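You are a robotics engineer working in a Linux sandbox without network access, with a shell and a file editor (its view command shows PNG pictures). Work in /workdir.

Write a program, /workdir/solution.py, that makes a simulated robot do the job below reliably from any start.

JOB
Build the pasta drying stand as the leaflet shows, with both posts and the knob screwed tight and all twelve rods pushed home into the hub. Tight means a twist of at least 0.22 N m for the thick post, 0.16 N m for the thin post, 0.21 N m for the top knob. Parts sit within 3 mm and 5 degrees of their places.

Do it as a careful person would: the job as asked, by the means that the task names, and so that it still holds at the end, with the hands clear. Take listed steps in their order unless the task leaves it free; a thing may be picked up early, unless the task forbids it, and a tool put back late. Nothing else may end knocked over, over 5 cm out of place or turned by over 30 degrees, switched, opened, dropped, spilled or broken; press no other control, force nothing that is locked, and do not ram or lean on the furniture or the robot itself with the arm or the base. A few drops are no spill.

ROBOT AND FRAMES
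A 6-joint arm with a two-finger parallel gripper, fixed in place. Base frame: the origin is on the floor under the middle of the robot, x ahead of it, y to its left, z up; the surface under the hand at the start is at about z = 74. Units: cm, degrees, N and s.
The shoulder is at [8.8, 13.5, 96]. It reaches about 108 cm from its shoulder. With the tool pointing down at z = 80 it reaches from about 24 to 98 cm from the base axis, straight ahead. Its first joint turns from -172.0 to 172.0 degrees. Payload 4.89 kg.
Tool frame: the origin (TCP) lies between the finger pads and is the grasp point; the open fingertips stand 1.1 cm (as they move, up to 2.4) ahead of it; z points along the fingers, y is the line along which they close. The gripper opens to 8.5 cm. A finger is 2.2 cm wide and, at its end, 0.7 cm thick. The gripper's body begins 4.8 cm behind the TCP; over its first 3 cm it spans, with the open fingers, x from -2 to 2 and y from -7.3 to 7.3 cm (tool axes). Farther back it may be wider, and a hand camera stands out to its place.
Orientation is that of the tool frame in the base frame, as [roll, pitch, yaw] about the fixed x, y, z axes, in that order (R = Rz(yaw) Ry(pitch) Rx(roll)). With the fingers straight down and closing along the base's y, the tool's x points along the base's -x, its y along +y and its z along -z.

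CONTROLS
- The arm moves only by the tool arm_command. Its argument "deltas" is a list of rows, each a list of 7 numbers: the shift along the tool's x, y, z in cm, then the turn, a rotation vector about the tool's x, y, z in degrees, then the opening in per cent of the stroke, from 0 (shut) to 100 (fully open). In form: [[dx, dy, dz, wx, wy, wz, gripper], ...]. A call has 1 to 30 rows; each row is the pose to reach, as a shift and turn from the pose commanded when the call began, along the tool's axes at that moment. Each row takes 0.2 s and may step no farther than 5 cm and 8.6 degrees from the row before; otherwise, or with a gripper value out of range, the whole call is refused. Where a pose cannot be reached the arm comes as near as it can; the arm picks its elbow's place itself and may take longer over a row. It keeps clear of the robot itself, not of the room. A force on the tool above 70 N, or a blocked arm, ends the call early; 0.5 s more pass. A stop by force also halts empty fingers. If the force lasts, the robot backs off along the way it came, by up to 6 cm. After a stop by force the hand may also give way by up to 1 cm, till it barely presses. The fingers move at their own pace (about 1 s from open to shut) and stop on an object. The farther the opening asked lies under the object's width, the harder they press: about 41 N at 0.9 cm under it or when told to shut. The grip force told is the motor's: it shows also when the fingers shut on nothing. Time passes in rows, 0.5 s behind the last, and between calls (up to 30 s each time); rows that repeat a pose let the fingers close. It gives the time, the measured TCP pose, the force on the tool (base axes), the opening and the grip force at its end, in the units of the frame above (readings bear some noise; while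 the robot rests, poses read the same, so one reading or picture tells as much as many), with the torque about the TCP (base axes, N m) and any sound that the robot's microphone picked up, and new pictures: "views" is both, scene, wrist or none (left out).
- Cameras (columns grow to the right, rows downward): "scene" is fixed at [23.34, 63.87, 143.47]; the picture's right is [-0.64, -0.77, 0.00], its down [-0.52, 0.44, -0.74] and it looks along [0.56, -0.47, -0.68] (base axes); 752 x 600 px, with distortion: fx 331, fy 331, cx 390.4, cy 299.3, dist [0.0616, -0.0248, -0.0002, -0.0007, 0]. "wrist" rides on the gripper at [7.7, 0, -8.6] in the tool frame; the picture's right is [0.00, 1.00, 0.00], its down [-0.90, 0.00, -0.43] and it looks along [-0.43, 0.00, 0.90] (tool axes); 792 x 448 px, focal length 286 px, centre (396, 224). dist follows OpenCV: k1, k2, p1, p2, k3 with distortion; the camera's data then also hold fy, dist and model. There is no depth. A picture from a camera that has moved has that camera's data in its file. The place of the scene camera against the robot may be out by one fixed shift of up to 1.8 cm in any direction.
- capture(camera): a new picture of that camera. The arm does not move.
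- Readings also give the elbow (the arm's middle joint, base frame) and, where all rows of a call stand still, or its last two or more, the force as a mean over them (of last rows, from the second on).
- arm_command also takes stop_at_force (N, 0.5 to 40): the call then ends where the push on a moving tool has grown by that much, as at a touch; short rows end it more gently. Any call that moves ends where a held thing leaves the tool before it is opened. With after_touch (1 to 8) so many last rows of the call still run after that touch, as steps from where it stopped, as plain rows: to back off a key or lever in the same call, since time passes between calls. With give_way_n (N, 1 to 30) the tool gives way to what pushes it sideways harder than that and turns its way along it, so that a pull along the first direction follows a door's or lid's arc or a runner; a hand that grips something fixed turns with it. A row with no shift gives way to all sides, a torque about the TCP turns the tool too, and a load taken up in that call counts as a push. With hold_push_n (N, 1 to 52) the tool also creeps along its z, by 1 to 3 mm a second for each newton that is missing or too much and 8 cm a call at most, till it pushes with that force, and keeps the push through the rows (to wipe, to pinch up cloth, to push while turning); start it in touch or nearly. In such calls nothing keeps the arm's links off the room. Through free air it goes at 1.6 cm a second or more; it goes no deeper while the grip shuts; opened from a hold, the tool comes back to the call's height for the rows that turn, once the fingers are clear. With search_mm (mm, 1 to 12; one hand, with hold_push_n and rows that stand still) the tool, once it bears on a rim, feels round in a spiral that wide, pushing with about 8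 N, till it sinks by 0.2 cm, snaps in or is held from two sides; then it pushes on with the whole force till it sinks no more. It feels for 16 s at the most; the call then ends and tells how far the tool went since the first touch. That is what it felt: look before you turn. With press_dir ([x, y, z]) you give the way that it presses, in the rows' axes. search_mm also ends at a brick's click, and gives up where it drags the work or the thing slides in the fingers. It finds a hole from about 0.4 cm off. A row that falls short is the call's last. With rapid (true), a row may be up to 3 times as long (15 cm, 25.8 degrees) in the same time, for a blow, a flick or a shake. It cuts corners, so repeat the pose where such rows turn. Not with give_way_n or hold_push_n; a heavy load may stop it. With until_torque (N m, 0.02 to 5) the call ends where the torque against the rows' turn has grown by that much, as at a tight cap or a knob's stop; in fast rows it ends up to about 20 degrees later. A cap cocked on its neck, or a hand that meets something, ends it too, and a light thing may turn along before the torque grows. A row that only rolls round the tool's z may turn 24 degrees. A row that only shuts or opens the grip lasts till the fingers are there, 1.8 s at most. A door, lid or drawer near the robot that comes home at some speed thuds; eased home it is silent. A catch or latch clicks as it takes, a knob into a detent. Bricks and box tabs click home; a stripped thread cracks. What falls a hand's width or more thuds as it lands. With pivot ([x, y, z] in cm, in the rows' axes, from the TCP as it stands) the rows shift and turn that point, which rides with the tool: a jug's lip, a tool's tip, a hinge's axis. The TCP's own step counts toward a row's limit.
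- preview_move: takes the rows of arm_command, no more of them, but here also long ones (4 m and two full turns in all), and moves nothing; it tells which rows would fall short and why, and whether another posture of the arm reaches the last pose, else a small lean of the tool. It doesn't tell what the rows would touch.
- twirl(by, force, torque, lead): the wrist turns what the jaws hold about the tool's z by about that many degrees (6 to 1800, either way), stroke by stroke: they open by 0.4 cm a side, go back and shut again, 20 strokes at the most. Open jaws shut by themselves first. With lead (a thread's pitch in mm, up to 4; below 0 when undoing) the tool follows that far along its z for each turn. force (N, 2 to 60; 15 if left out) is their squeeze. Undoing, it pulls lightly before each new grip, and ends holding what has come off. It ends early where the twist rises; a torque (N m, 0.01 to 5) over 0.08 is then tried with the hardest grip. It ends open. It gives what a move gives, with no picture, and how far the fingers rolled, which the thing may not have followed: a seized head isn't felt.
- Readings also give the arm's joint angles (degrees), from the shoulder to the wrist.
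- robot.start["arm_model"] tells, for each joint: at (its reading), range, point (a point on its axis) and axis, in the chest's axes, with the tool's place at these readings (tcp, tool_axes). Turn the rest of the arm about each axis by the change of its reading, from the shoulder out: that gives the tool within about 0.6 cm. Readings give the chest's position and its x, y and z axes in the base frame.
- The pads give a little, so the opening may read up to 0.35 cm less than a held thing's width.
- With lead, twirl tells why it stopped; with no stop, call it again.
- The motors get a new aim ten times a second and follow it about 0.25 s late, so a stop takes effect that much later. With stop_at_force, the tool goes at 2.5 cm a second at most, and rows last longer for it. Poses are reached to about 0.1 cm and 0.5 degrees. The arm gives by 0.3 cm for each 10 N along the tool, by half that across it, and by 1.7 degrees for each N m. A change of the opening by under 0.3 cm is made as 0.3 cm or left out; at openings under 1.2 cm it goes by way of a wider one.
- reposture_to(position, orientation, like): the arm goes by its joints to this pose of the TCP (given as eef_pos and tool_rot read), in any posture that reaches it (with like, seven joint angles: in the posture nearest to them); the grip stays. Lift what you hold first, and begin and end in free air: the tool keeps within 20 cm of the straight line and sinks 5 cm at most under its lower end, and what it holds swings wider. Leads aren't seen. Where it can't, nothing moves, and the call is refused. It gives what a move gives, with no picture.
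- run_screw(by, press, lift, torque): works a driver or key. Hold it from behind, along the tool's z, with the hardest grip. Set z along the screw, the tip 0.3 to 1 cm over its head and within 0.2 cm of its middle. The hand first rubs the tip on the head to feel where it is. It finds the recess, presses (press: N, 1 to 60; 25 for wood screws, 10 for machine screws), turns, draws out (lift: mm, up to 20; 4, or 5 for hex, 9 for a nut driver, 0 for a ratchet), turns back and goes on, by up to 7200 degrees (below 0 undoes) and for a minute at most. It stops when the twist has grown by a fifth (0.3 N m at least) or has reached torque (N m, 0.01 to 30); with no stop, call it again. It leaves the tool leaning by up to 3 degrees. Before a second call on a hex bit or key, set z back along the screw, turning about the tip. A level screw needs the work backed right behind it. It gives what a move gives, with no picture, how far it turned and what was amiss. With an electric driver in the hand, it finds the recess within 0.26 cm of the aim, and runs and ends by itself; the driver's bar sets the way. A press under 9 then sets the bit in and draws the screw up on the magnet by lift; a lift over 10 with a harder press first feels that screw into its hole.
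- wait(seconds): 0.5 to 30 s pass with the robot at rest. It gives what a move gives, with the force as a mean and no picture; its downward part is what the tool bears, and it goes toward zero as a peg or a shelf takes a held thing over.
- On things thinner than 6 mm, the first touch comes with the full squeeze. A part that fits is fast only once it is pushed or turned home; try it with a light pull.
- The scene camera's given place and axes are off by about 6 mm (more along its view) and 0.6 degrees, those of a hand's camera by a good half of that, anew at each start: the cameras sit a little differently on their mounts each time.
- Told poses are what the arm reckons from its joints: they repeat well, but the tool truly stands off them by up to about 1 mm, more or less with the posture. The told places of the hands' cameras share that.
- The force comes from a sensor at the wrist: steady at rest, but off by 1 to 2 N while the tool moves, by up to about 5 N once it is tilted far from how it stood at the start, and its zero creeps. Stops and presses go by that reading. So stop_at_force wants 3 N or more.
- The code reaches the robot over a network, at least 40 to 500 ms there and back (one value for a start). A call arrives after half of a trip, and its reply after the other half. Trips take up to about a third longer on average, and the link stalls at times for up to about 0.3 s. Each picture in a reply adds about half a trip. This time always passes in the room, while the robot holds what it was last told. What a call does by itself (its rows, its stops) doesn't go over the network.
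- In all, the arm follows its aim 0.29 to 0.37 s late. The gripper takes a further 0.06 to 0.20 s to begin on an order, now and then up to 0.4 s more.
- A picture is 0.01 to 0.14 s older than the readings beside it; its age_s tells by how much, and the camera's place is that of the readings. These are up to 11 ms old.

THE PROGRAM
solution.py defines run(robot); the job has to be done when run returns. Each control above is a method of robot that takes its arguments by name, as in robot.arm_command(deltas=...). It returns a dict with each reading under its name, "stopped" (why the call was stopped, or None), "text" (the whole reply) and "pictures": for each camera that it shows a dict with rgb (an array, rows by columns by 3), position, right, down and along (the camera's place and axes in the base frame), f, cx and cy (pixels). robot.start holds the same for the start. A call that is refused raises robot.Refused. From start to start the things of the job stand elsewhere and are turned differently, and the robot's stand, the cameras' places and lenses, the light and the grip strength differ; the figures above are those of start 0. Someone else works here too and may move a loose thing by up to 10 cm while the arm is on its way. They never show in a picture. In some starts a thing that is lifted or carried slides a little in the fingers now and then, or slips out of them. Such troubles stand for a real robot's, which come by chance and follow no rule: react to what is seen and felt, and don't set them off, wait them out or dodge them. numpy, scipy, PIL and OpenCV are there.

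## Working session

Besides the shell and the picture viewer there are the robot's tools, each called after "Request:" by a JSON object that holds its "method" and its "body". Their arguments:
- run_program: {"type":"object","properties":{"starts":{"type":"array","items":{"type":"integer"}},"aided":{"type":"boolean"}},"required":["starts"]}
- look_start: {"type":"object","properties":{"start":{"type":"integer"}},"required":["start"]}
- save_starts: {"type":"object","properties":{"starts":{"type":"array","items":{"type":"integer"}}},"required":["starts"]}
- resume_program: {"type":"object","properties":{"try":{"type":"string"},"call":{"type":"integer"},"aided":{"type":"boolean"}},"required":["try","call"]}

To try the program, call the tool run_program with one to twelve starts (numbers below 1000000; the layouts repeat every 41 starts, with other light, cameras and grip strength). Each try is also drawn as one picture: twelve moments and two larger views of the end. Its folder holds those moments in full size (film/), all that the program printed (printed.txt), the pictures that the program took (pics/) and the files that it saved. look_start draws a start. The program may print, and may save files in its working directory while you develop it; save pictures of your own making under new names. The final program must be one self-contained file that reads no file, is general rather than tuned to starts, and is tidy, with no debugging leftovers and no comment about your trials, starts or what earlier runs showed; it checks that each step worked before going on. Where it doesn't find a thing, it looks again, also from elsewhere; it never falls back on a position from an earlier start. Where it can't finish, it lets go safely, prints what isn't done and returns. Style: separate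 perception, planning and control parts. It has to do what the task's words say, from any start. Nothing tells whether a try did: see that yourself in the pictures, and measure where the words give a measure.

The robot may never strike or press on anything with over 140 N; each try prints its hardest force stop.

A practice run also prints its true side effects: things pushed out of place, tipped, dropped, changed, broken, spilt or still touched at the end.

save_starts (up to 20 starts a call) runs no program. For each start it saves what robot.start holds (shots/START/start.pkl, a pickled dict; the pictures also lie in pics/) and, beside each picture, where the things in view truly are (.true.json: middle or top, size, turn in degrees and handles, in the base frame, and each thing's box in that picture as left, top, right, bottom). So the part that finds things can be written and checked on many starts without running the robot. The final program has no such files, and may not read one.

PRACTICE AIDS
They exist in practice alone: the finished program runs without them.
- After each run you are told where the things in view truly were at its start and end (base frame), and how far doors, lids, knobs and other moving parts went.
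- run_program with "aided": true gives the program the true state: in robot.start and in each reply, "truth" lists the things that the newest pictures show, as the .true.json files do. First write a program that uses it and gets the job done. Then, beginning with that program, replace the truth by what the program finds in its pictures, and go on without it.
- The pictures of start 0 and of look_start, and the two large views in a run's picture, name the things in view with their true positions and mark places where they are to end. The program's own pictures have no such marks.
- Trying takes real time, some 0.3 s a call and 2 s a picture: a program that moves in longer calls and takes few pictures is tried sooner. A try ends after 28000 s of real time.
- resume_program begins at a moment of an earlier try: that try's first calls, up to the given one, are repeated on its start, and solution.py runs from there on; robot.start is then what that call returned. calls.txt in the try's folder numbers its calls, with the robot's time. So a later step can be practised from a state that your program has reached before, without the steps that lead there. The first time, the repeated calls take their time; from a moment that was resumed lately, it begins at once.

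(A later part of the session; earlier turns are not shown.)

Request:
{"method": "run_program", "body": {"starts": [240,241,242,243,244,245,246,247,248,249,250,251]}}

```text
start 240: the program ran to its end; ended at 1147 s after 478 calls; force stops 0; side effects: none; picture: runs/055_start240/film.png
truly, at the start (base frame, cm): marble foot middle [62.3, -10.3, 76.2], turned -61.0 degrees; flour dish middle [99.5, -21.5, 75.2], turned 119.0 degrees; rod hub middle [52.6, -70.2, 75.8], turned -92.0 degrees; brass collar middle [102.6, 1.2, 74.5], turned 65.0 degrees; drying rod middle [88.8, 10.5, 76.1], turned -35.0 degrees; drying rod middle [87.0, 7.9, 76.1], turned -35.0 degrees; drying rod middle [85.1, 5.3, 76.1], turned -35.0 degrees; drying rod middle [83.3, 2.6, 76.1], turned -35.0 degrees; drying rod middle [81.5, 0.0, 76.1], turned -35.0 degrees; drying rod middle [79.6, -2.6, 76.1], turned -35.0 degrees; drying rod middle [41.8, -37.7, 76.1], turned -27.0 degrees; drying rod middle [40.3, -40.6, 76.1], turned -27.0 degrees; drying rod middle [38.9, -43.5, 76.1], turned -27.0 degrees; drying rod middle [37.5, -46.3, 76.1], turned -27.0 degrees; drying rod middle [36.0, -49.2, 76.1], turned -27.0 degrees; drying rod middle [34.6, -52.0, 76.1], turned -27.0 degrees
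truly, at the end (base frame, cm): marble foot middle [62.3, -10.3, 76.2], turned -61.0 degrees; flour dish middle [62.3, -10.4, 77.4], turned 115.0 degrees; rod hub middle [62.3, -10.4, 95.9], turned -52.0 degrees; brass collar middle [62.3, -10.4, 98.2], turned 52.0 degrees; drying rod middle [70.3, -4.2, 95.1], turned -142.0 degrees; drying rod middle [60.9, -0.4, 95.1], turned -82.0 degrees; drying rod middle [66.2, -1.0, 95.1], turned -113.0 degrees; drying rod middle [52.3, -11.6, 95.1], turned -173.0 degrees; drying rod middle [56.1, -2.4, 95.1], turned -52.0 degrees; drying rod middle [52.9, -6.6, 95.1], turned -22.0 degrees; drying rod middle [72.4, -8.9, 95.1], turned -172.0 degrees; drying rod middle [71.7, -14.1, 95.1], turned 158.0 degrees; drying rod middle [68.5, -18.4, 95.1], turned 127.0 degrees; drying rod middle [63.7, -20.4, 95.1], turned 98.0 degrees; drying rod middle [54.4, -16.6, 95.1], turned 38.0 degrees; drying rod middle [58.5, -19.7, 95.1], turned 68.0 degrees
The thick post is tight at 0.42 N m.
The thin post is tight at 0.29 N m.
The top knob is tight at 0.33 N m.

start 241: the program ran to its end; ended at 1082 s after 456 calls; force stops 0; side effects: none; picture: runs/055_start241/film.png
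truly, at the start (base frame, cm): marble foot middle [64.2, -20.0, 76.2], turned -48.0 degrees; flour dish middle [105.2, -11.5, 75.2], turned -108.0 degrees; rod hub middle [56.6, -69.7, 75.8], turned 5.0 degrees; brass collar middle [68.5, -3.5, 74.5], turned -122.0 degrees; drying rod middle [97.3, 10.8, 76.1], turned -50.0 degrees; drying rod middle [94.8, 8.7, 76.1], turned -50.0 degrees; drying rod middle [92.4, 6.6, 76.1], turned -50.0 degrees; drying rod middle [89.9, 4.6, 76.1], turned -50.0 degrees; drying rod middle [87.5, 2.5, 76.1], turned -50.0 degrees; drying rod middle [85.1, 0.4, 76.1], turned -50.0 degrees; drying rod middle [51.3, -39.8, 76.1], turned -46.0 degrees; drying rod middle [49.1, -42.1, 76.1], turned -46.0 degrees; drying rod middle [46.8, -44.3, 76.1], turned -46.0 degrees; drying rod middle [44.5, -46.6, 76.1], turned -46.0 degrees; drying rod middle [42.2, -48.8, 76.1], turned -46.0 degrees; drying rod middle [39.9, -51.0, 76.1], turned -46.0 degrees
truly, at the end (base frame, cm): marble foot middle [64.2, -20.0, 76.2], turned -48.0 degrees; flour dish middle [64.1, -20.0, 77.4], turned -129.0 degrees; rod hub middle [64.3, -20.0, 95.9], turned 35.0 degrees; brass collar middle [64.2, -19.9, 98.2], turned -145.0 degrees; drying rod middle [72.6, -14.3, 95.0], turned -145.0 degrees; drying rod middle [74.3, -19.1, 95.1], turned -175.0 degrees; drying rod middle [70.1, -28.3, 95.1], turned -55.0 degrees; drying rod middle [60.0, -29.2, 95.1], turned 65.0 degrees; drying rod middle [55.9, -25.8, 95.0], turned 35.0 degrees; drying rod middle [54.2, -20.9, 95.1], turned 5.0 degrees; drying rod middle [58.5, -11.7, 95.1], turned -55.0 degrees; drying rod middle [55.1, -15.8, 95.1], turned -25.0 degrees; drying rod middle [63.5, -9.9, 95.1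], turned -86.0 degrees; drying rod middle [68.6, -10.9, 95.1], turned -116.0 degrees; drying rod middle [65.1, -30.1, 95.1], turned 95.0 degrees; drying rod middle [73.4, -24.3, 95.0], turned 155.0 degrees
The thick post is tight at 0.40 N m.
The thin post is tight at 0.30 N m.
The top knob is tight at 0.37 N m.

start 242: the program ran to its end; ended at 121 s after 62 calls; force stops 0; side effects: none; picture: runs/055_start242/film.png
truly, at the start (base frame, cm): marble foot middle [73.0, -15.3, 76.2], turned -59.0 degrees; flour dish middle [109.2, -15.5, 75.2], turned -138.0 degrees; rod hub middle [60.7, -70.8, 75.8], turned 91.0 degrees; brass collar middle [103.2, -28.5, 74.5], turned 4.0 degrees; drying rod middle [99.3, 11.3, 76.1], turned -45.0 degrees; drying rod middle [97.1, 9.1, 76.1], turned -45.0 degrees; drying rod middle [94.8, 6.8, 76.1], turned -45.0 degrees; drying rod middle [92.5, 4.5, 76.1], turned -45.0 degrees; drying rod middle [90.3, 2.3, 76.1], turned -45.0 degrees; drying rod middle [88.0, 0.0, 76.1], turned -45.0 degrees; drying rod middle [44.8, -33.7, 76.1], turned -13.0 degrees; drying rod middle [44.1, -36.8, 76.1], turned -13.0 degrees; drying rod middle [43.3, -40.0, 76.1], turned -13.0 degrees; drying rod middle [42.6, -43.1, 76.1], turned -13.0 degrees; drying rod middle [41.9, -46.2, 76.1], turned -13.0 degrees; drying rod middle [41.1, -49.3, 76.1], turned -13.0 degrees
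truly, at the end (base frame, cm): marble foot middle [73.0, -15.3, 76.2], turned -59.0 degrees; flour dish middle [73.0, -15.3, 77.4], turned -138.0 degrees; rod hub middle [60.7, -70.8, 75.8], turned 91.0 degrees; brass collar middle [103.2, -28.5, 74.5], turned 4.0 degrees; drying rod middle [99.3, 11.3, 76.1], turned -45.0 degrees; drying rod middle [97.1, 9.1, 76.1], turned -45.0 degrees; drying rod middle [94.8, 6.8, 76.1], turned -45.0 degrees; drying rod middle [92.5, 4.5, 76.1], turned -45.0 degrees; drying rod middle [90.3, 2.3, 76.1], turned -45.0 degrees; drying rod middle [88.0, 0.0, 76.1], turned -45.0 degrees; drying rod middle [44.8, -33.7, 76.1], turned -13.0 degrees; drying rod middle [44.1, -36.8, 76.1], turned -13.0 degrees; drying rod middle [43.3, -40.0, 76.1], turned -13.0 degrees; drying rod middle [42.6, -43.1, 76.1], turned -13.0 degrees; drying rod middle [41.9, -46.2, 76.1], turned -13.0 degrees; drying rod middle [41.1, -49.3, 76.1], turned -13.0 degrees
Not finished (the brass collar is out of reach). Left to do: thick post not on, thin post not on, rod hub not on, brass collar not on, top knob not on, 12 rods not home.

start 243: the program ran to its end; ended at 1045 s after 485 calls; force stops 0; side effects: none; picture: runs/055_start243/film.png
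truly, at the start (base frame, cm): marble foot middle [65.3, -18.6, 76.2], turned -117.0 degrees; flour dish middle [91.9, -7.7, 75.2], turned -135.0 degrees; rod hub middle [34.2, -63.8, 75.8], turned -121.0 degrees; brass collar middle [80.5, -26.7, 74.5], turned -109.0 degrees; drying rod middle [87.2, 15.2, 76.1], turned -60.0 degrees; drying rod middle [84.4, 13.6, 76.1], turned -60.0 degrees; drying rod middle [81.7, 12.0, 76.1], turned -60.0 degrees; drying rod middle [78.9, 10.4, 76.1], turned -60.0 degrees; drying rod middle [76.2, 8.7, 76.1], turned -60.0 degrees; drying rod middle [73.4, 7.1, 76.1], turned -60.0 degrees; drying rod middle [47.4, -34.2, 76.1], turned -74.0 degrees; drying rod middle [44.4, -35.0, 76.1], turned -74.0 degrees; drying rod middle [41.3, -35.9, 76.1], turned -74.0 degrees; drying rod middle [38.2, -36.8, 76.1], turned -74.0 degrees; drying rod middle [35.1, -37.6, 76.1], turned -74.0 degrees; drying rod middle [32.0, -38.5, 76.1], turned -74.0 degrees
truly, at the end (base frame, cm): marble foot middle [65.3, -18.6, 76.2], turned -117.0 degrees; flour dish middle [65.4, -18.6, 77.4], turned -152.0 degrees; rod hub middle [65.4, -18.6, 95.9], turned -84.0 degrees; brass collar middle [65.3, -18.6, 98.2], turned -116.0 degrees; drying rod middle [57.2, -24.6, 95.1], turned 36.0 degrees; drying rod middle [56.1, -14.6, 95.1], turned 156.0 degrees; drying rod middle [64.3, -8.6, 95.1], turned 96.0 degrees; drying rod middle [61.3, -27.9, 95.1], turned -114.0 degrees; drying rod middle [75.4, -17.5, 95.1], turned -174.0 degrees; drying rod middle [66.4, -28.7, 95.1], turned -84.0 degrees; drying rod middle [74.7, -22.6, 95.1], turned 157.0 degrees; drying rod middle [71.3, -26.8, 95.1], turned 126.0 degrees; drying rod middle [73.5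, -12.6, 95.1], turned -144.0 degrees; drying rod middle [69.4, -9.4, 95.1], turned -114.0 degrees; drying rod middle [59.4, -10.5, 95.1], turned -54.0 degrees; drying rod middle [55.3, -19.7, 95.1], turned 6.0 degrees
The thick post is tight at 0.41 N m.
The thin post is tight at 0.30 N m.
The top knob is tight at 0.54 N m.

start 244: the program ran to its end; ended at 1102 s after 512 calls; force stops 0; side effects: none; picture: runs/055_start244/film.png
truly, at the start (base frame, cm): marble foot middle [67.1, -42.3, 76.2], turned 134.0 degrees; flour dish middle [88.0, -28.2, 75.2], turned -139.0 degrees; rod hub middle [45.2, -73.5, 75.8], turned -129.0 degrees; brass collar middle [79.1, -49.9, 74.5], turned 19.0 degrees; drying rod middle [82.7, -9.6, 76.1], turned -57.0 degrees; drying rod middle [80.0, -11.3, 76.1], turned -57.0 degrees; drying rod middle [77.3, -13.0, 76.1], turned -57.0 degrees; drying rod middle [74.6, -14.7, 76.1], turned -57.0 degrees; drying rod middle [71.9, -16.5, 76.1], turned -57.0 degrees; drying rod middle [69.2, -18.2, 76.1], turned -57.0 degrees; drying rod middle [43.8, -44.7, 76.1], turned -34.0 degrees; drying rod middle [42.0, -47.3, 76.1], turned -34.0 degrees; drying rod middle [40.2, -50.0, 76.1], turned -34.0 degrees; drying rod middle [38.4, -52.6, 76.1], turned -34.0 degrees; drying rod middle [36.6, -55.3, 76.1], turned -34.0 degrees; drying rod middle [34.8, -57.9, 76.1], turned -34.0 degrees
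truly, at the end (base frame, cm): marble foot middle [67.1, -42.3, 76.2], turned 134.0 degrees; flour dish middle [67.1, -42.4, 77.4], turned -154.0 degrees; rod hub middle [67.1, -42.3, 95.9], turned -130.0 degrees; brass collar middle [67.1, -42.3, 98.2], turned 5.0 degrees; drying rod middle [68.8, -32.4, 95.1], turned -100.0 degrees; drying rod middle [59.3, -35.8, 95.1], turned -40.0 degrees; drying rod middle [57.6, -45.8, 95.1], turned 20.0 degrees; drying rod middle [60.5, -50.1, 95.1], turned 50.0 degrees; drying rod middle [65.4, -52.3, 95.1], turned 80.0 degrees; drying rod middle [70.6, -51.8, 95.1], turned 111.0 degrees; drying rod middle [74.8, -48.9, 95.1], turned 140.0 degrees; drying rod middle [77.0, -44.1, 95.1], turned 170.0 degrees; drying rod middle [76.6, -38.9, 95.1], turned -160.0 degrees; drying rod middle [73.6, -34.6, 95.0], turned -130.0 degrees; drying rod middle [57.1, -40.5, 95.1], turned -10.0 degrees; drying rod middle [63.6, -32.8, 95.1], turned -70.0 degrees
The thick post is tight at 0.33 N m.
The thin post is tight at 0.24 N m.
The top knob is tight at 0.26 N m.

start 245: the program ran to its end; ended at 1100 s after 489 calls; force stops 0; side effects: none; picture: runs/055_start245/film.png
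truly, at the start (base frame, cm): marble foot middle [42.7, -34.2, 76.2], turned 123.0 degrees; flour dish middle [80.2, -17.0, 75.2], turned 38.0 degrees; rod hub middle [38.5, -70.8, 75.8], turned 117.0 degrees; brass collar middle [65.7, -34.3, 74.5], turned -174.0 degrees; drying rod middle [74.6, 6.9, 76.1], turned -49.0 degrees; drying rod middle [72.2, 4.8, 76.1], turned -49.0 degrees; drying rod middle [69.8, 2.7, 76.1], turned -49.0 degrees; drying rod middle [67.4, 0.6, 76.1], turned -49.0 degrees; drying rod middle [65.0, -1.5, 76.1], turned -49.0 degrees; drying rod middle [62.6, -3.6, 76.1], turned -49.0 degrees; drying rod middle [28.0, -47.2, 76.1], turned -61.0 degrees; drying rod middle [25.2, -48.7, 76.1], turned -61.0 degrees; drying rod middle [22.4, -50.3, 76.1], turned -61.0 degrees; drying rod middle [19.5, -51.8, 76.1], turned -61.0 degrees; drying rod middle [16.7, -53.3, 76.1], turned -61.0 degrees; drying rod middle [13.9, -54.9, 76.1], turned -61.0 degrees
truly, at the end (base frame, cm): marble foot middle [42.7, -34.2, 76.2], turned 123.0 degrees; flour dish middle [42.7, -34.2, 77.4], turned 4.0 degrees; rod hub middle [42.7, -34.2, 95.9], turned 127.0 degrees; drying rod middle [46.6, -24.9, 95.1], turned -113.0 degrees; drying rod middle [50.7, -28.1, 95.1], turned -143.0 degrees; drying rod middle [41.4, -24.2, 95.1], turned -83.0 degrees; drying rod middle [36.6, -26.2, 95.1], turned -53.0 degrees; drying rod middle [33.3, -30.3, 95.1], turned -23.0 degrees; drying rod middle [32.6, -35.4, 95.1], turned 7.0 degrees; drying rod middle [52.0, -38.2, 95.1], turned 157.0 degrees; drying rod middle [48.9, -42.2, 95.1], turned 128.0 degrees; drying rod middle [52.7, -33.0, 95.1], turned -173.0 degrees; drying rod middle [43.9, -44.3, 95.1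], turned 97.0 degrees; drying rod middle [38.7, -43.6, 95.0], turned 67.0 degrees; drying rod middle [34.6, -40.3, 95.0], turned 37.0 degrees; thick post middle [42.7, -34.2, 82.0], turned 88.0 degrees
The thick post is tight at 0.44 N m.
The thin post is tight at 0.30 N m.
The top knob is tight at 0.54 N m.

start 246: the program ran to its end; ended at 1150 s after 497 calls; force stops 0; side effects: none; picture: runs/055_start246/film.png
truly, at the start (base frame, cm): marble foot middle [53.7, -18.9, 76.2], turned -44.0 degrees; flour dish middle [91.8, -22.0, 75.2], turned -131.0 degrees; rod hub middle [38.4, -66.7, 75.8], turned -179.0 degrees; brass collar middle [90.8, -0.6, 74.5], turned 166.0 degrees; drying rod middle [83.5, 10.8, 76.1], turned -67.0 degrees; drying rod middle [80.5, 9.6, 76.1], turned -67.0 degrees; drying rod middle [77.6, 8.3, 76.1], turned -67.0 degrees; drying rod middle [74.6, 7.1, 76.1], turned -67.0 degrees; drying rod middle [71.7, 5.9, 76.1], turned -67.0 degrees; drying rod middle [68.7, 4.7, 76.1], turned -67.0 degrees; drying rod middle [41.7, -35.3, 76.1], turned -38.0 degrees; drying rod middle [39.8, -37.8, 76.1], turned -38.0 degrees; drying rod middle [37.8, -40.3, 76.1], turned -38.0 degrees; drying rod middle [35.8, -42.8, 76.1], turned -38.0 degrees; drying rod middle [33.8, -45.3, 76.1], turned -38.0 degrees; drying rod middle [31.8, -47.8, 76.1], turned -38.0 degrees
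truly, at the end (base frame, cm): marble foot middle [53.7, -18.9, 76.2], turned -44.0 degrees; flour dish middle [53.8, -18.9, 77.4], turned -151.0 degrees; rod hub middle [53.6, -19.0, 95.9], turned -159.0 degrees; brass collar middle [53.6, -18.9, 98.2], turned 137.0 degrees; drying rod middle [60.1, -11.2, 95.1], turned -130.0 degrees; drying rod middle [63.1, -15.4, 95.1], turned -160.0 degrees; drying rod middle [63.6, -20.6, 95.1], turned 171.0 degrees; drying rod middle [57.2, -28.4, 95.1], turned -70.0 degrees; drying rod middle [47.2, -26.8, 95.1], turned 50.0 degrees; drying rod middle [44.1, -22.4, 95.1], turned 20.0 degrees; drying rod middle [45.8, -12.5, 95.1], turned -39.0 degrees; drying rod middle [50.1, -9.5, 95.1], turned -69.0 degrees; drying rod middle [43.6, -17.2, 95.1], turned -10.0 degrees; drying rod middle [55.3, -9.0, 95.1], turned -99.0 degrees; drying rod middle [51.9, -28.9, 95.1], turned 80.0 degrees; drying rod middle [61.4, -25.5, 95.1], turned 140.0 degrees
The thick post is tight at 0.33 N m.
The thin post is tight at 0.27 N m.
The top knob is tight at 0.34 N m.

start 247: the program ran to its end; ended at 1226 s after 502 calls; force stops 0; side effects: none; picture: runs/055_start247/film.png
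truly, at the start (base frame, cm): marble foot middle [68.0, -30.8, 76.2], turned 36.0 degrees; flour dish middle [91.5, -8.5, 75.2], turned -148.0 degrees; rod hub middle [48.0, -59.2, 75.8], turned -69.0 degrees; brass collar middle [70.5, -48.0, 74.5], turned 46.0 degrees; drying rod middle [80.2, 8.9, 76.1], turned -50.0 degrees; drying rod middle [77.7, 6.9, 76.1], turned -50.0 degrees; drying rod middle [75.2, 4.8, 76.1], turned -50.0 degrees; drying rod middle [72.8, 2.8, 76.1], turned -50.0 degrees; drying rod middle [70.3, 0.8, 76.1], turned -50.0 degrees; drying rod middle [67.8, -1.3, 76.1], turned -50.0 degrees; drying rod middle [44.2, -38.6, 76.1], turned -70.0 degrees; drying rod middle [41.2, -39.7, 76.1], turned -70.0 degrees; drying rod middle [38.2, -40.8, 76.1], turned -70.0 degrees; drying rod middle [35.2, -41.9, 76.1], turned -70.0 degrees; drying rod middle [32.2, -43.0, 76.1], turned -70.0 degrees; drying rod middle [29.2, -44.1, 76.1], turned -70.0 degrees
truly, at the end (base frame, cm): marble foot middle [68.0, -30.7, 76.2], turned 36.0 degrees; flour dish middle [68.1, -30.7, 77.4], turned -173.0 degrees; rod hub middle [68.0, -30.8, 95.9], turned -41.0 degrees; brass collar middle [67.9, -30.8, 98.2], turned 60.0 degrees; drying rod middle [70.0, -20.9, 95.1], turned -101.0 degrees; drying rod middle [60.4, -24.1, 95.0], turned -42.0 degrees; drying rod middle [58.4, -34.0, 95.1], turned 19.0 degrees; drying rod middle [61.3, -38.4, 95.1], turned 48.0 degrees; drying rod middle [66.0, -40.7, 95.0], turned 78.0 degrees; drying rod middle [71.2, -40.4, 95.1], turned 108.0 degrees; drying rod middle [75.6, -37.5, 95.1], turned 138.0 degrees; drying rod middle [77.9, -32.8, 95.1], turned 169.0 degrees; drying rod middle [77.6, -27.6, 95.1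], turned -162.0 degrees; drying rod middle [74.6, -23.2, 95.1], turned -131.0 degrees; drying rod middle [58.1, -28.8, 95.1], turned -11.0 degrees; drying rod middle [64.8, -21.2, 95.1], turned -72.0 degrees
The thick post is tight at 0.41 N m.
Trying again: a move was stopped: stopped in row 3: the held thing left the tool; the commanded pose is now the measured one.
The thin post is tight at 0.26 N m.
The top knob is tight at 0.29 N m.

start 248: the program ran to its end; ended at 1190 s after 489 calls; force stops 0; side effects: none; picture: runs/055_start248/film.png
truly, at the start (base frame, cm): marble foot middle [62.5, -16.2, 76.2], turned -57.0 degrees; flour dish middle [102.1, -8.2, 75.2], turned -69.0 degrees; rod hub middle [44.2, -63.4, 75.8], turned -81.0 degrees; brass collar middle [57.0, -45.8, 74.5], turned 18.0 degrees; drying rod middle [81.6, 15.5, 76.1], turned -20.0 degrees; drying rod middle [80.5, 12.5, 76.1], turned -20.0 degrees; drying rod middle [79.4, 9.5, 76.1], turned -20.0 degrees; drying rod middle [78.3, 6.5, 76.1], turned -20.0 degrees; drying rod middle [77.2, 3.5, 76.1], turned -20.0 degrees; drying rod middle [76.1, 0.5, 76.1], turned -20.0 degrees; drying rod middle [35.6, -42.1, 76.1], turned -74.0 degrees; drying rod middle [32.6, -43.0, 76.1], turned -74.0 degrees; drying rod middle [29.5, -43.9, 76.1], turned -74.0 degrees; drying rod middle [26.4, -44.8, 76.1], turned -74.0 degrees; drying rod middle [23.3, -45.7, 76.1], turned -74.0 degrees; drying rod middle [20.3, -46.6, 76.1], turned -74.0 degrees
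truly, at the end (base frame, cm): marble foot middle [62.5, -16.2, 76.2], turned -57.0 degrees; flour dish middle [62.5, -16.2, 77.4], turned -79.0 degrees; rod hub middle [62.4, -16.1, 95.9], turned -50.0 degrees; brass collar middle [62.5, -16.2, 98.2], turned 41.0 degrees; drying rod middle [70.2, -9.7, 95.1], turned -140.0 degrees; drying rod middle [58.9, -25.6, 95.1], turned 70.0 degrees; drying rod middle [72.4, -14.4, 95.1], turned -171.0 degrees; drying rod middle [71.9, -19.6, 95.1], turned -20.0 degrees; drying rod middle [64.1, -26.1, 95.0], turned 100.0 degrees; drying rod middle [68.9, -23.9, 95.1], turned 130.0 degrees; drying rod middle [65.9, -6.6, 95.1], turned -110.0 degrees; drying rod middle [60.7, -6.2, 95.1], turned -80.0 degrees; drying rod middle [55.9, -8.4, 95.1], turned -50.0 degrees; drying rod middle [52.9, -12.6, 95.1], turned -21.0 degrees; drying rod middle [52.4, -17.8, 95.1], turned 9.0 degrees; drying rod middle [54.6, -22.6, 95.1], turned 40.0 degrees
Trying again: the flour dish is not between the fingers.
The thick post is tight at 0.44 N m.
The thin post is tight at 0.28 N m.
The top knob is tight at 0.53 N m.

start 249: the program ran to its end; ended at 1059 s after 466 calls; force stops 0; side effects: none; picture: runs/055_start249/film.png
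truly, at the start (base frame, cm): marble foot middle [65.4, -27.6, 76.2], turned -17.0 degrees; flour dish middle [99.2, -13.5, 75.2], turned -124.0 degrees; rod hub middle [45.3, -60.4, 75.8], turned -15.0 degrees; brass collar middle [57.7, -12.4, 74.5], turned 131.0 degrees; drying rod middle [90.5, 16.0, 76.1], turned -40.0 degrees; drying rod middle [88.4, 13.5, 76.1], turned -40.0 degrees; drying rod middle [86.4, 11.0, 76.1], turned -40.0 degrees; drying rod middle [84.3, 8.6, 76.1], turned -40.0 degrees; drying rod middle [82.3, 6.1, 76.1], turned -40.0 degrees; drying rod middle [80.3, 3.6, 76.1], turned -40.0 degrees; drying rod middle [46.8, -38.8, 76.1], turned -69.0 degrees; drying rod middle [43.8, -40.0, 76.1], turned -69.0 degrees; drying rod middle [40.9, -41.1, 76.1], turned -69.0 degrees; drying rod middle [37.9, -42.3, 76.1], turned -69.0 degrees; drying rod middle [34.9, -43.4, 76.1], turned -69.0 degrees; drying rod middle [31.9, -44.5, 76.1], turned -69.0 degrees
truly, at the end (base frame, cm): marble foot middle [65.4, -27.6, 76.2], turned -17.0 degrees; flour dish middle [65.3, -27.6, 77.4], turned -149.0 degrees; rod hub middle [65.4, -27.6, 95.9], turned 15.0 degrees; brass collar middle [65.4, -27.6, 98.2], turned 117.0 degrees; drying rod middle [68.1, -17.8, 95.1], turned -105.0 degrees; drying rod middle [72.6, -20.4, 95.1], turned -135.0 degrees; drying rod middle [62.9, -17.8, 95.1], turned -75.0 degrees; drying rod middle [58.3, -20.4, 95.1], turned -45.0 degrees; drying rod middle [55.7, -24.9, 95.1], turned -15.0 degrees; drying rod middle [58.3, -34.7, 95.1], turned 45.0 degrees; drying rod middle [75.2, -30.2, 95.1], turned 165.0 degrees; drying rod middle [72.6, -34.7, 95.1], turned 135.0 degrees; drying rod middle [68.1, -37.3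, 95.1], turned 105.0 degrees; drying rod middle [75.2, -25.0, 95.1], turned -165.0 degrees; drying rod middle [62.9, -37.4, 95.1], turned 75.0 degrees; drying rod middle [55.7, -30.2, 95.1], turned 15.0 degrees
The thick post is tight at 0.46 N m.
The thin post is tight at 0.34 N m.
The top knob is tight at 0.29 N m.

start 250: the program ran to its end; ended at 1217 s after 499 calls; force stops 0; side effects: none; picture: runs/055_start250/film.png
truly, at the start (base frame, cm): marble foot middle [63.4, -42.9, 76.2], turned -74.0 degrees; flour dish middle [93.0, -23.5, 75.2], turned -135.0 degrees; rod hub middle [41.8, -69.2, 75.8], turned -75.0 degrees; brass collar middle [104.4, -16.4, 74.5], turned -53.0 degrees; drying rod middle [83.5, -7.5, 76.1], turned -52.0 degrees; drying rod middle [80.9, -9.5, 76.1], turned -52.0 degrees; drying rod middle [78.4, -11.4, 76.1], turned -52.0 degrees; drying rod middle [75.9, -13.4, 76.1], turned -52.0 degrees; drying rod middle [73.4, -15.4, 76.1], turned -52.0 degrees; drying rod middle [70.9, -17.4, 76.1], turned -52.0 degrees; drying rod middle [41.9, -48.1, 76.1], turned -55.0 degrees; drying rod middle [39.3, -49.9, 76.1], turned -55.0 degrees; drying rod middle [36.7, -51.8, 76.1], turned -55.0 degrees; drying rod middle [34.1, -53.6, 76.1], turned -55.0 degrees; drying rod middle [31.5, -55.5, 76.1], turned -55.0 degrees; drying rod middle [28.9, -57.3, 76.1], turned -55.0 degrees
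truly, at the end (base frame, cm): marble foot middle [63.4, -42.9, 76.2], turned -74.0 degrees; flour dish middle [63.4, -42.9, 77.4], turned -159.0 degrees; rod hub middle [63.4, -42.9, 95.9], turned -61.0 degrees; brass collar middle [63.4, -42.9, 98.2], turned -95.0 degrees; drying rod middle [68.6, -34.2, 95.1], turned -121.0 degrees; drying rod middle [63.6, -32.7, 95.0], turned -91.0 degrees; drying rod middle [54.8, -37.6, 95.1], turned -31.0 degrees; drying rod middle [54.6, -47.8, 95.1], turned 29.0 degrees; drying rod middle [58.2, -51.5, 95.1], turned 59.0 degrees; drying rod middle [63.3, -53.0, 95.1], turned 89.0 degrees; drying rod middle [72.1, -48.1, 95.1], turned 149.0 degrees; drying rod middle [68.3, -51.7, 95.1], turned 119.0 degrees; drying rod middle [73.5, -43.1, 95.1], turned 179.0 degrees; drying rod middle [72.3, -38.0, 95.1], turned -151.0 degrees; drying rod middle [53.3, -42.7, 95.1], turned -1.0 degrees; drying rod middle [58.5, -34.0, 95.0], turned -61.0 degrees
The thick post is tight at 0.36 N m.
The thin post is tight at 0.22 N m.
The top knob is tight at 0.30 N m.
Trying again: a move was stopped: stopped in row 12: the held thing left the tool; the commanded pose is now the measured one.

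start 251: the program ran to its end; ended at 1223 s after 483 calls; force stops 0; side effects: none; picture: runs/055_start251/film.png
truly, at the start (base frame, cm): marble foot middle [54.6, -35.4, 76.2], turned 77.0 degrees; flour dish middle [95.1, -23.3, 75.2], turned -143.0 degrees; rod hub middle [38.7, -73.7, 75.8], turned 86.0 degrees; brass collar middle [71.7, -20.9, 74.5], turned 81.0 degrees; drying rod middle [70.6, 1.4, 76.1], turned -29.0 degrees; drying rod middle [69.0, -1.5, 76.1], turned -29.0 degrees; drying rod middle [67.5, -4.3, 76.1], turned -29.0 degrees; drying rod middle [66.0, -7.1, 76.1], turned -29.0 degrees; drying rod middle [64.4, -9.9, 76.1], turned -29.0 degrees; drying rod middle [62.9, -12.7, 76.1], turned -29.0 degrees; drying rod middle [31.9, -39.0, 76.1], turned -27.0 degrees; drying rod middle [30.4, -41.8, 76.1], turned -27.0 degrees; drying rod middle [28.9, -44.6, 76.1], turned -27.0 degrees; drying rod middle [27.5, -47.5, 76.1], turned -27.0 degrees; drying rod middle [26.0, -50.3, 76.1], turned -27.0 degrees; drying rod middle [24.6, -53.2, 76.1], turned -27.0 degrees
truly, at the end (base frame, cm): marble foot middle [54.6, -35.3, 76.2], turned 77.0 degrees; flour dish middle [54.6, -35.3, 77.4], turned -174.0 degrees; rod hub middle [54.5, -35.3, 95.9], turned 107.0 degrees; brass collar middle [54.5, -35.3, 98.2], turned 95.0 degrees; drying rod middle [44.7, -32.9, 95.0], turned -14.0 degrees; drying rod middle [44.8, -38.2, 95.0], turned 17.0 degrees; drying rod middle [51.6, -25.6, 95.1], turned -74.0 degrees; drying rod middle [47.5, -42.6, 95.1], turned 47.0 degrees; drying rod middle [52.1, -45.1, 95.1], turned 76.0 degrees; drying rod middle [57.4, -45.0, 95.0], turned 106.0 degrees; drying rod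 middle [61.9, -42.2, 95.1], turned -43.0 degrees; drying rod middle [64.3, -37.6, 95.1], turned -14.0 degrees; drying rod middle [64.2, -32.4, 95.1], turned 16.0 degrees; drying rod middle [61.5, -28.0, 95.1], turned -134.0 degrees; drying rod middle [56.9, -25.4, 95.1], turned -104.0 degrees; drying rod middle [47.2, -28.3, 95.1], turned -44.0 degrees
The thick post is tight at 0.42 N m.
The thin post is tight at 0.40 N m.
The top knob is tight at 0.33 N m.
```

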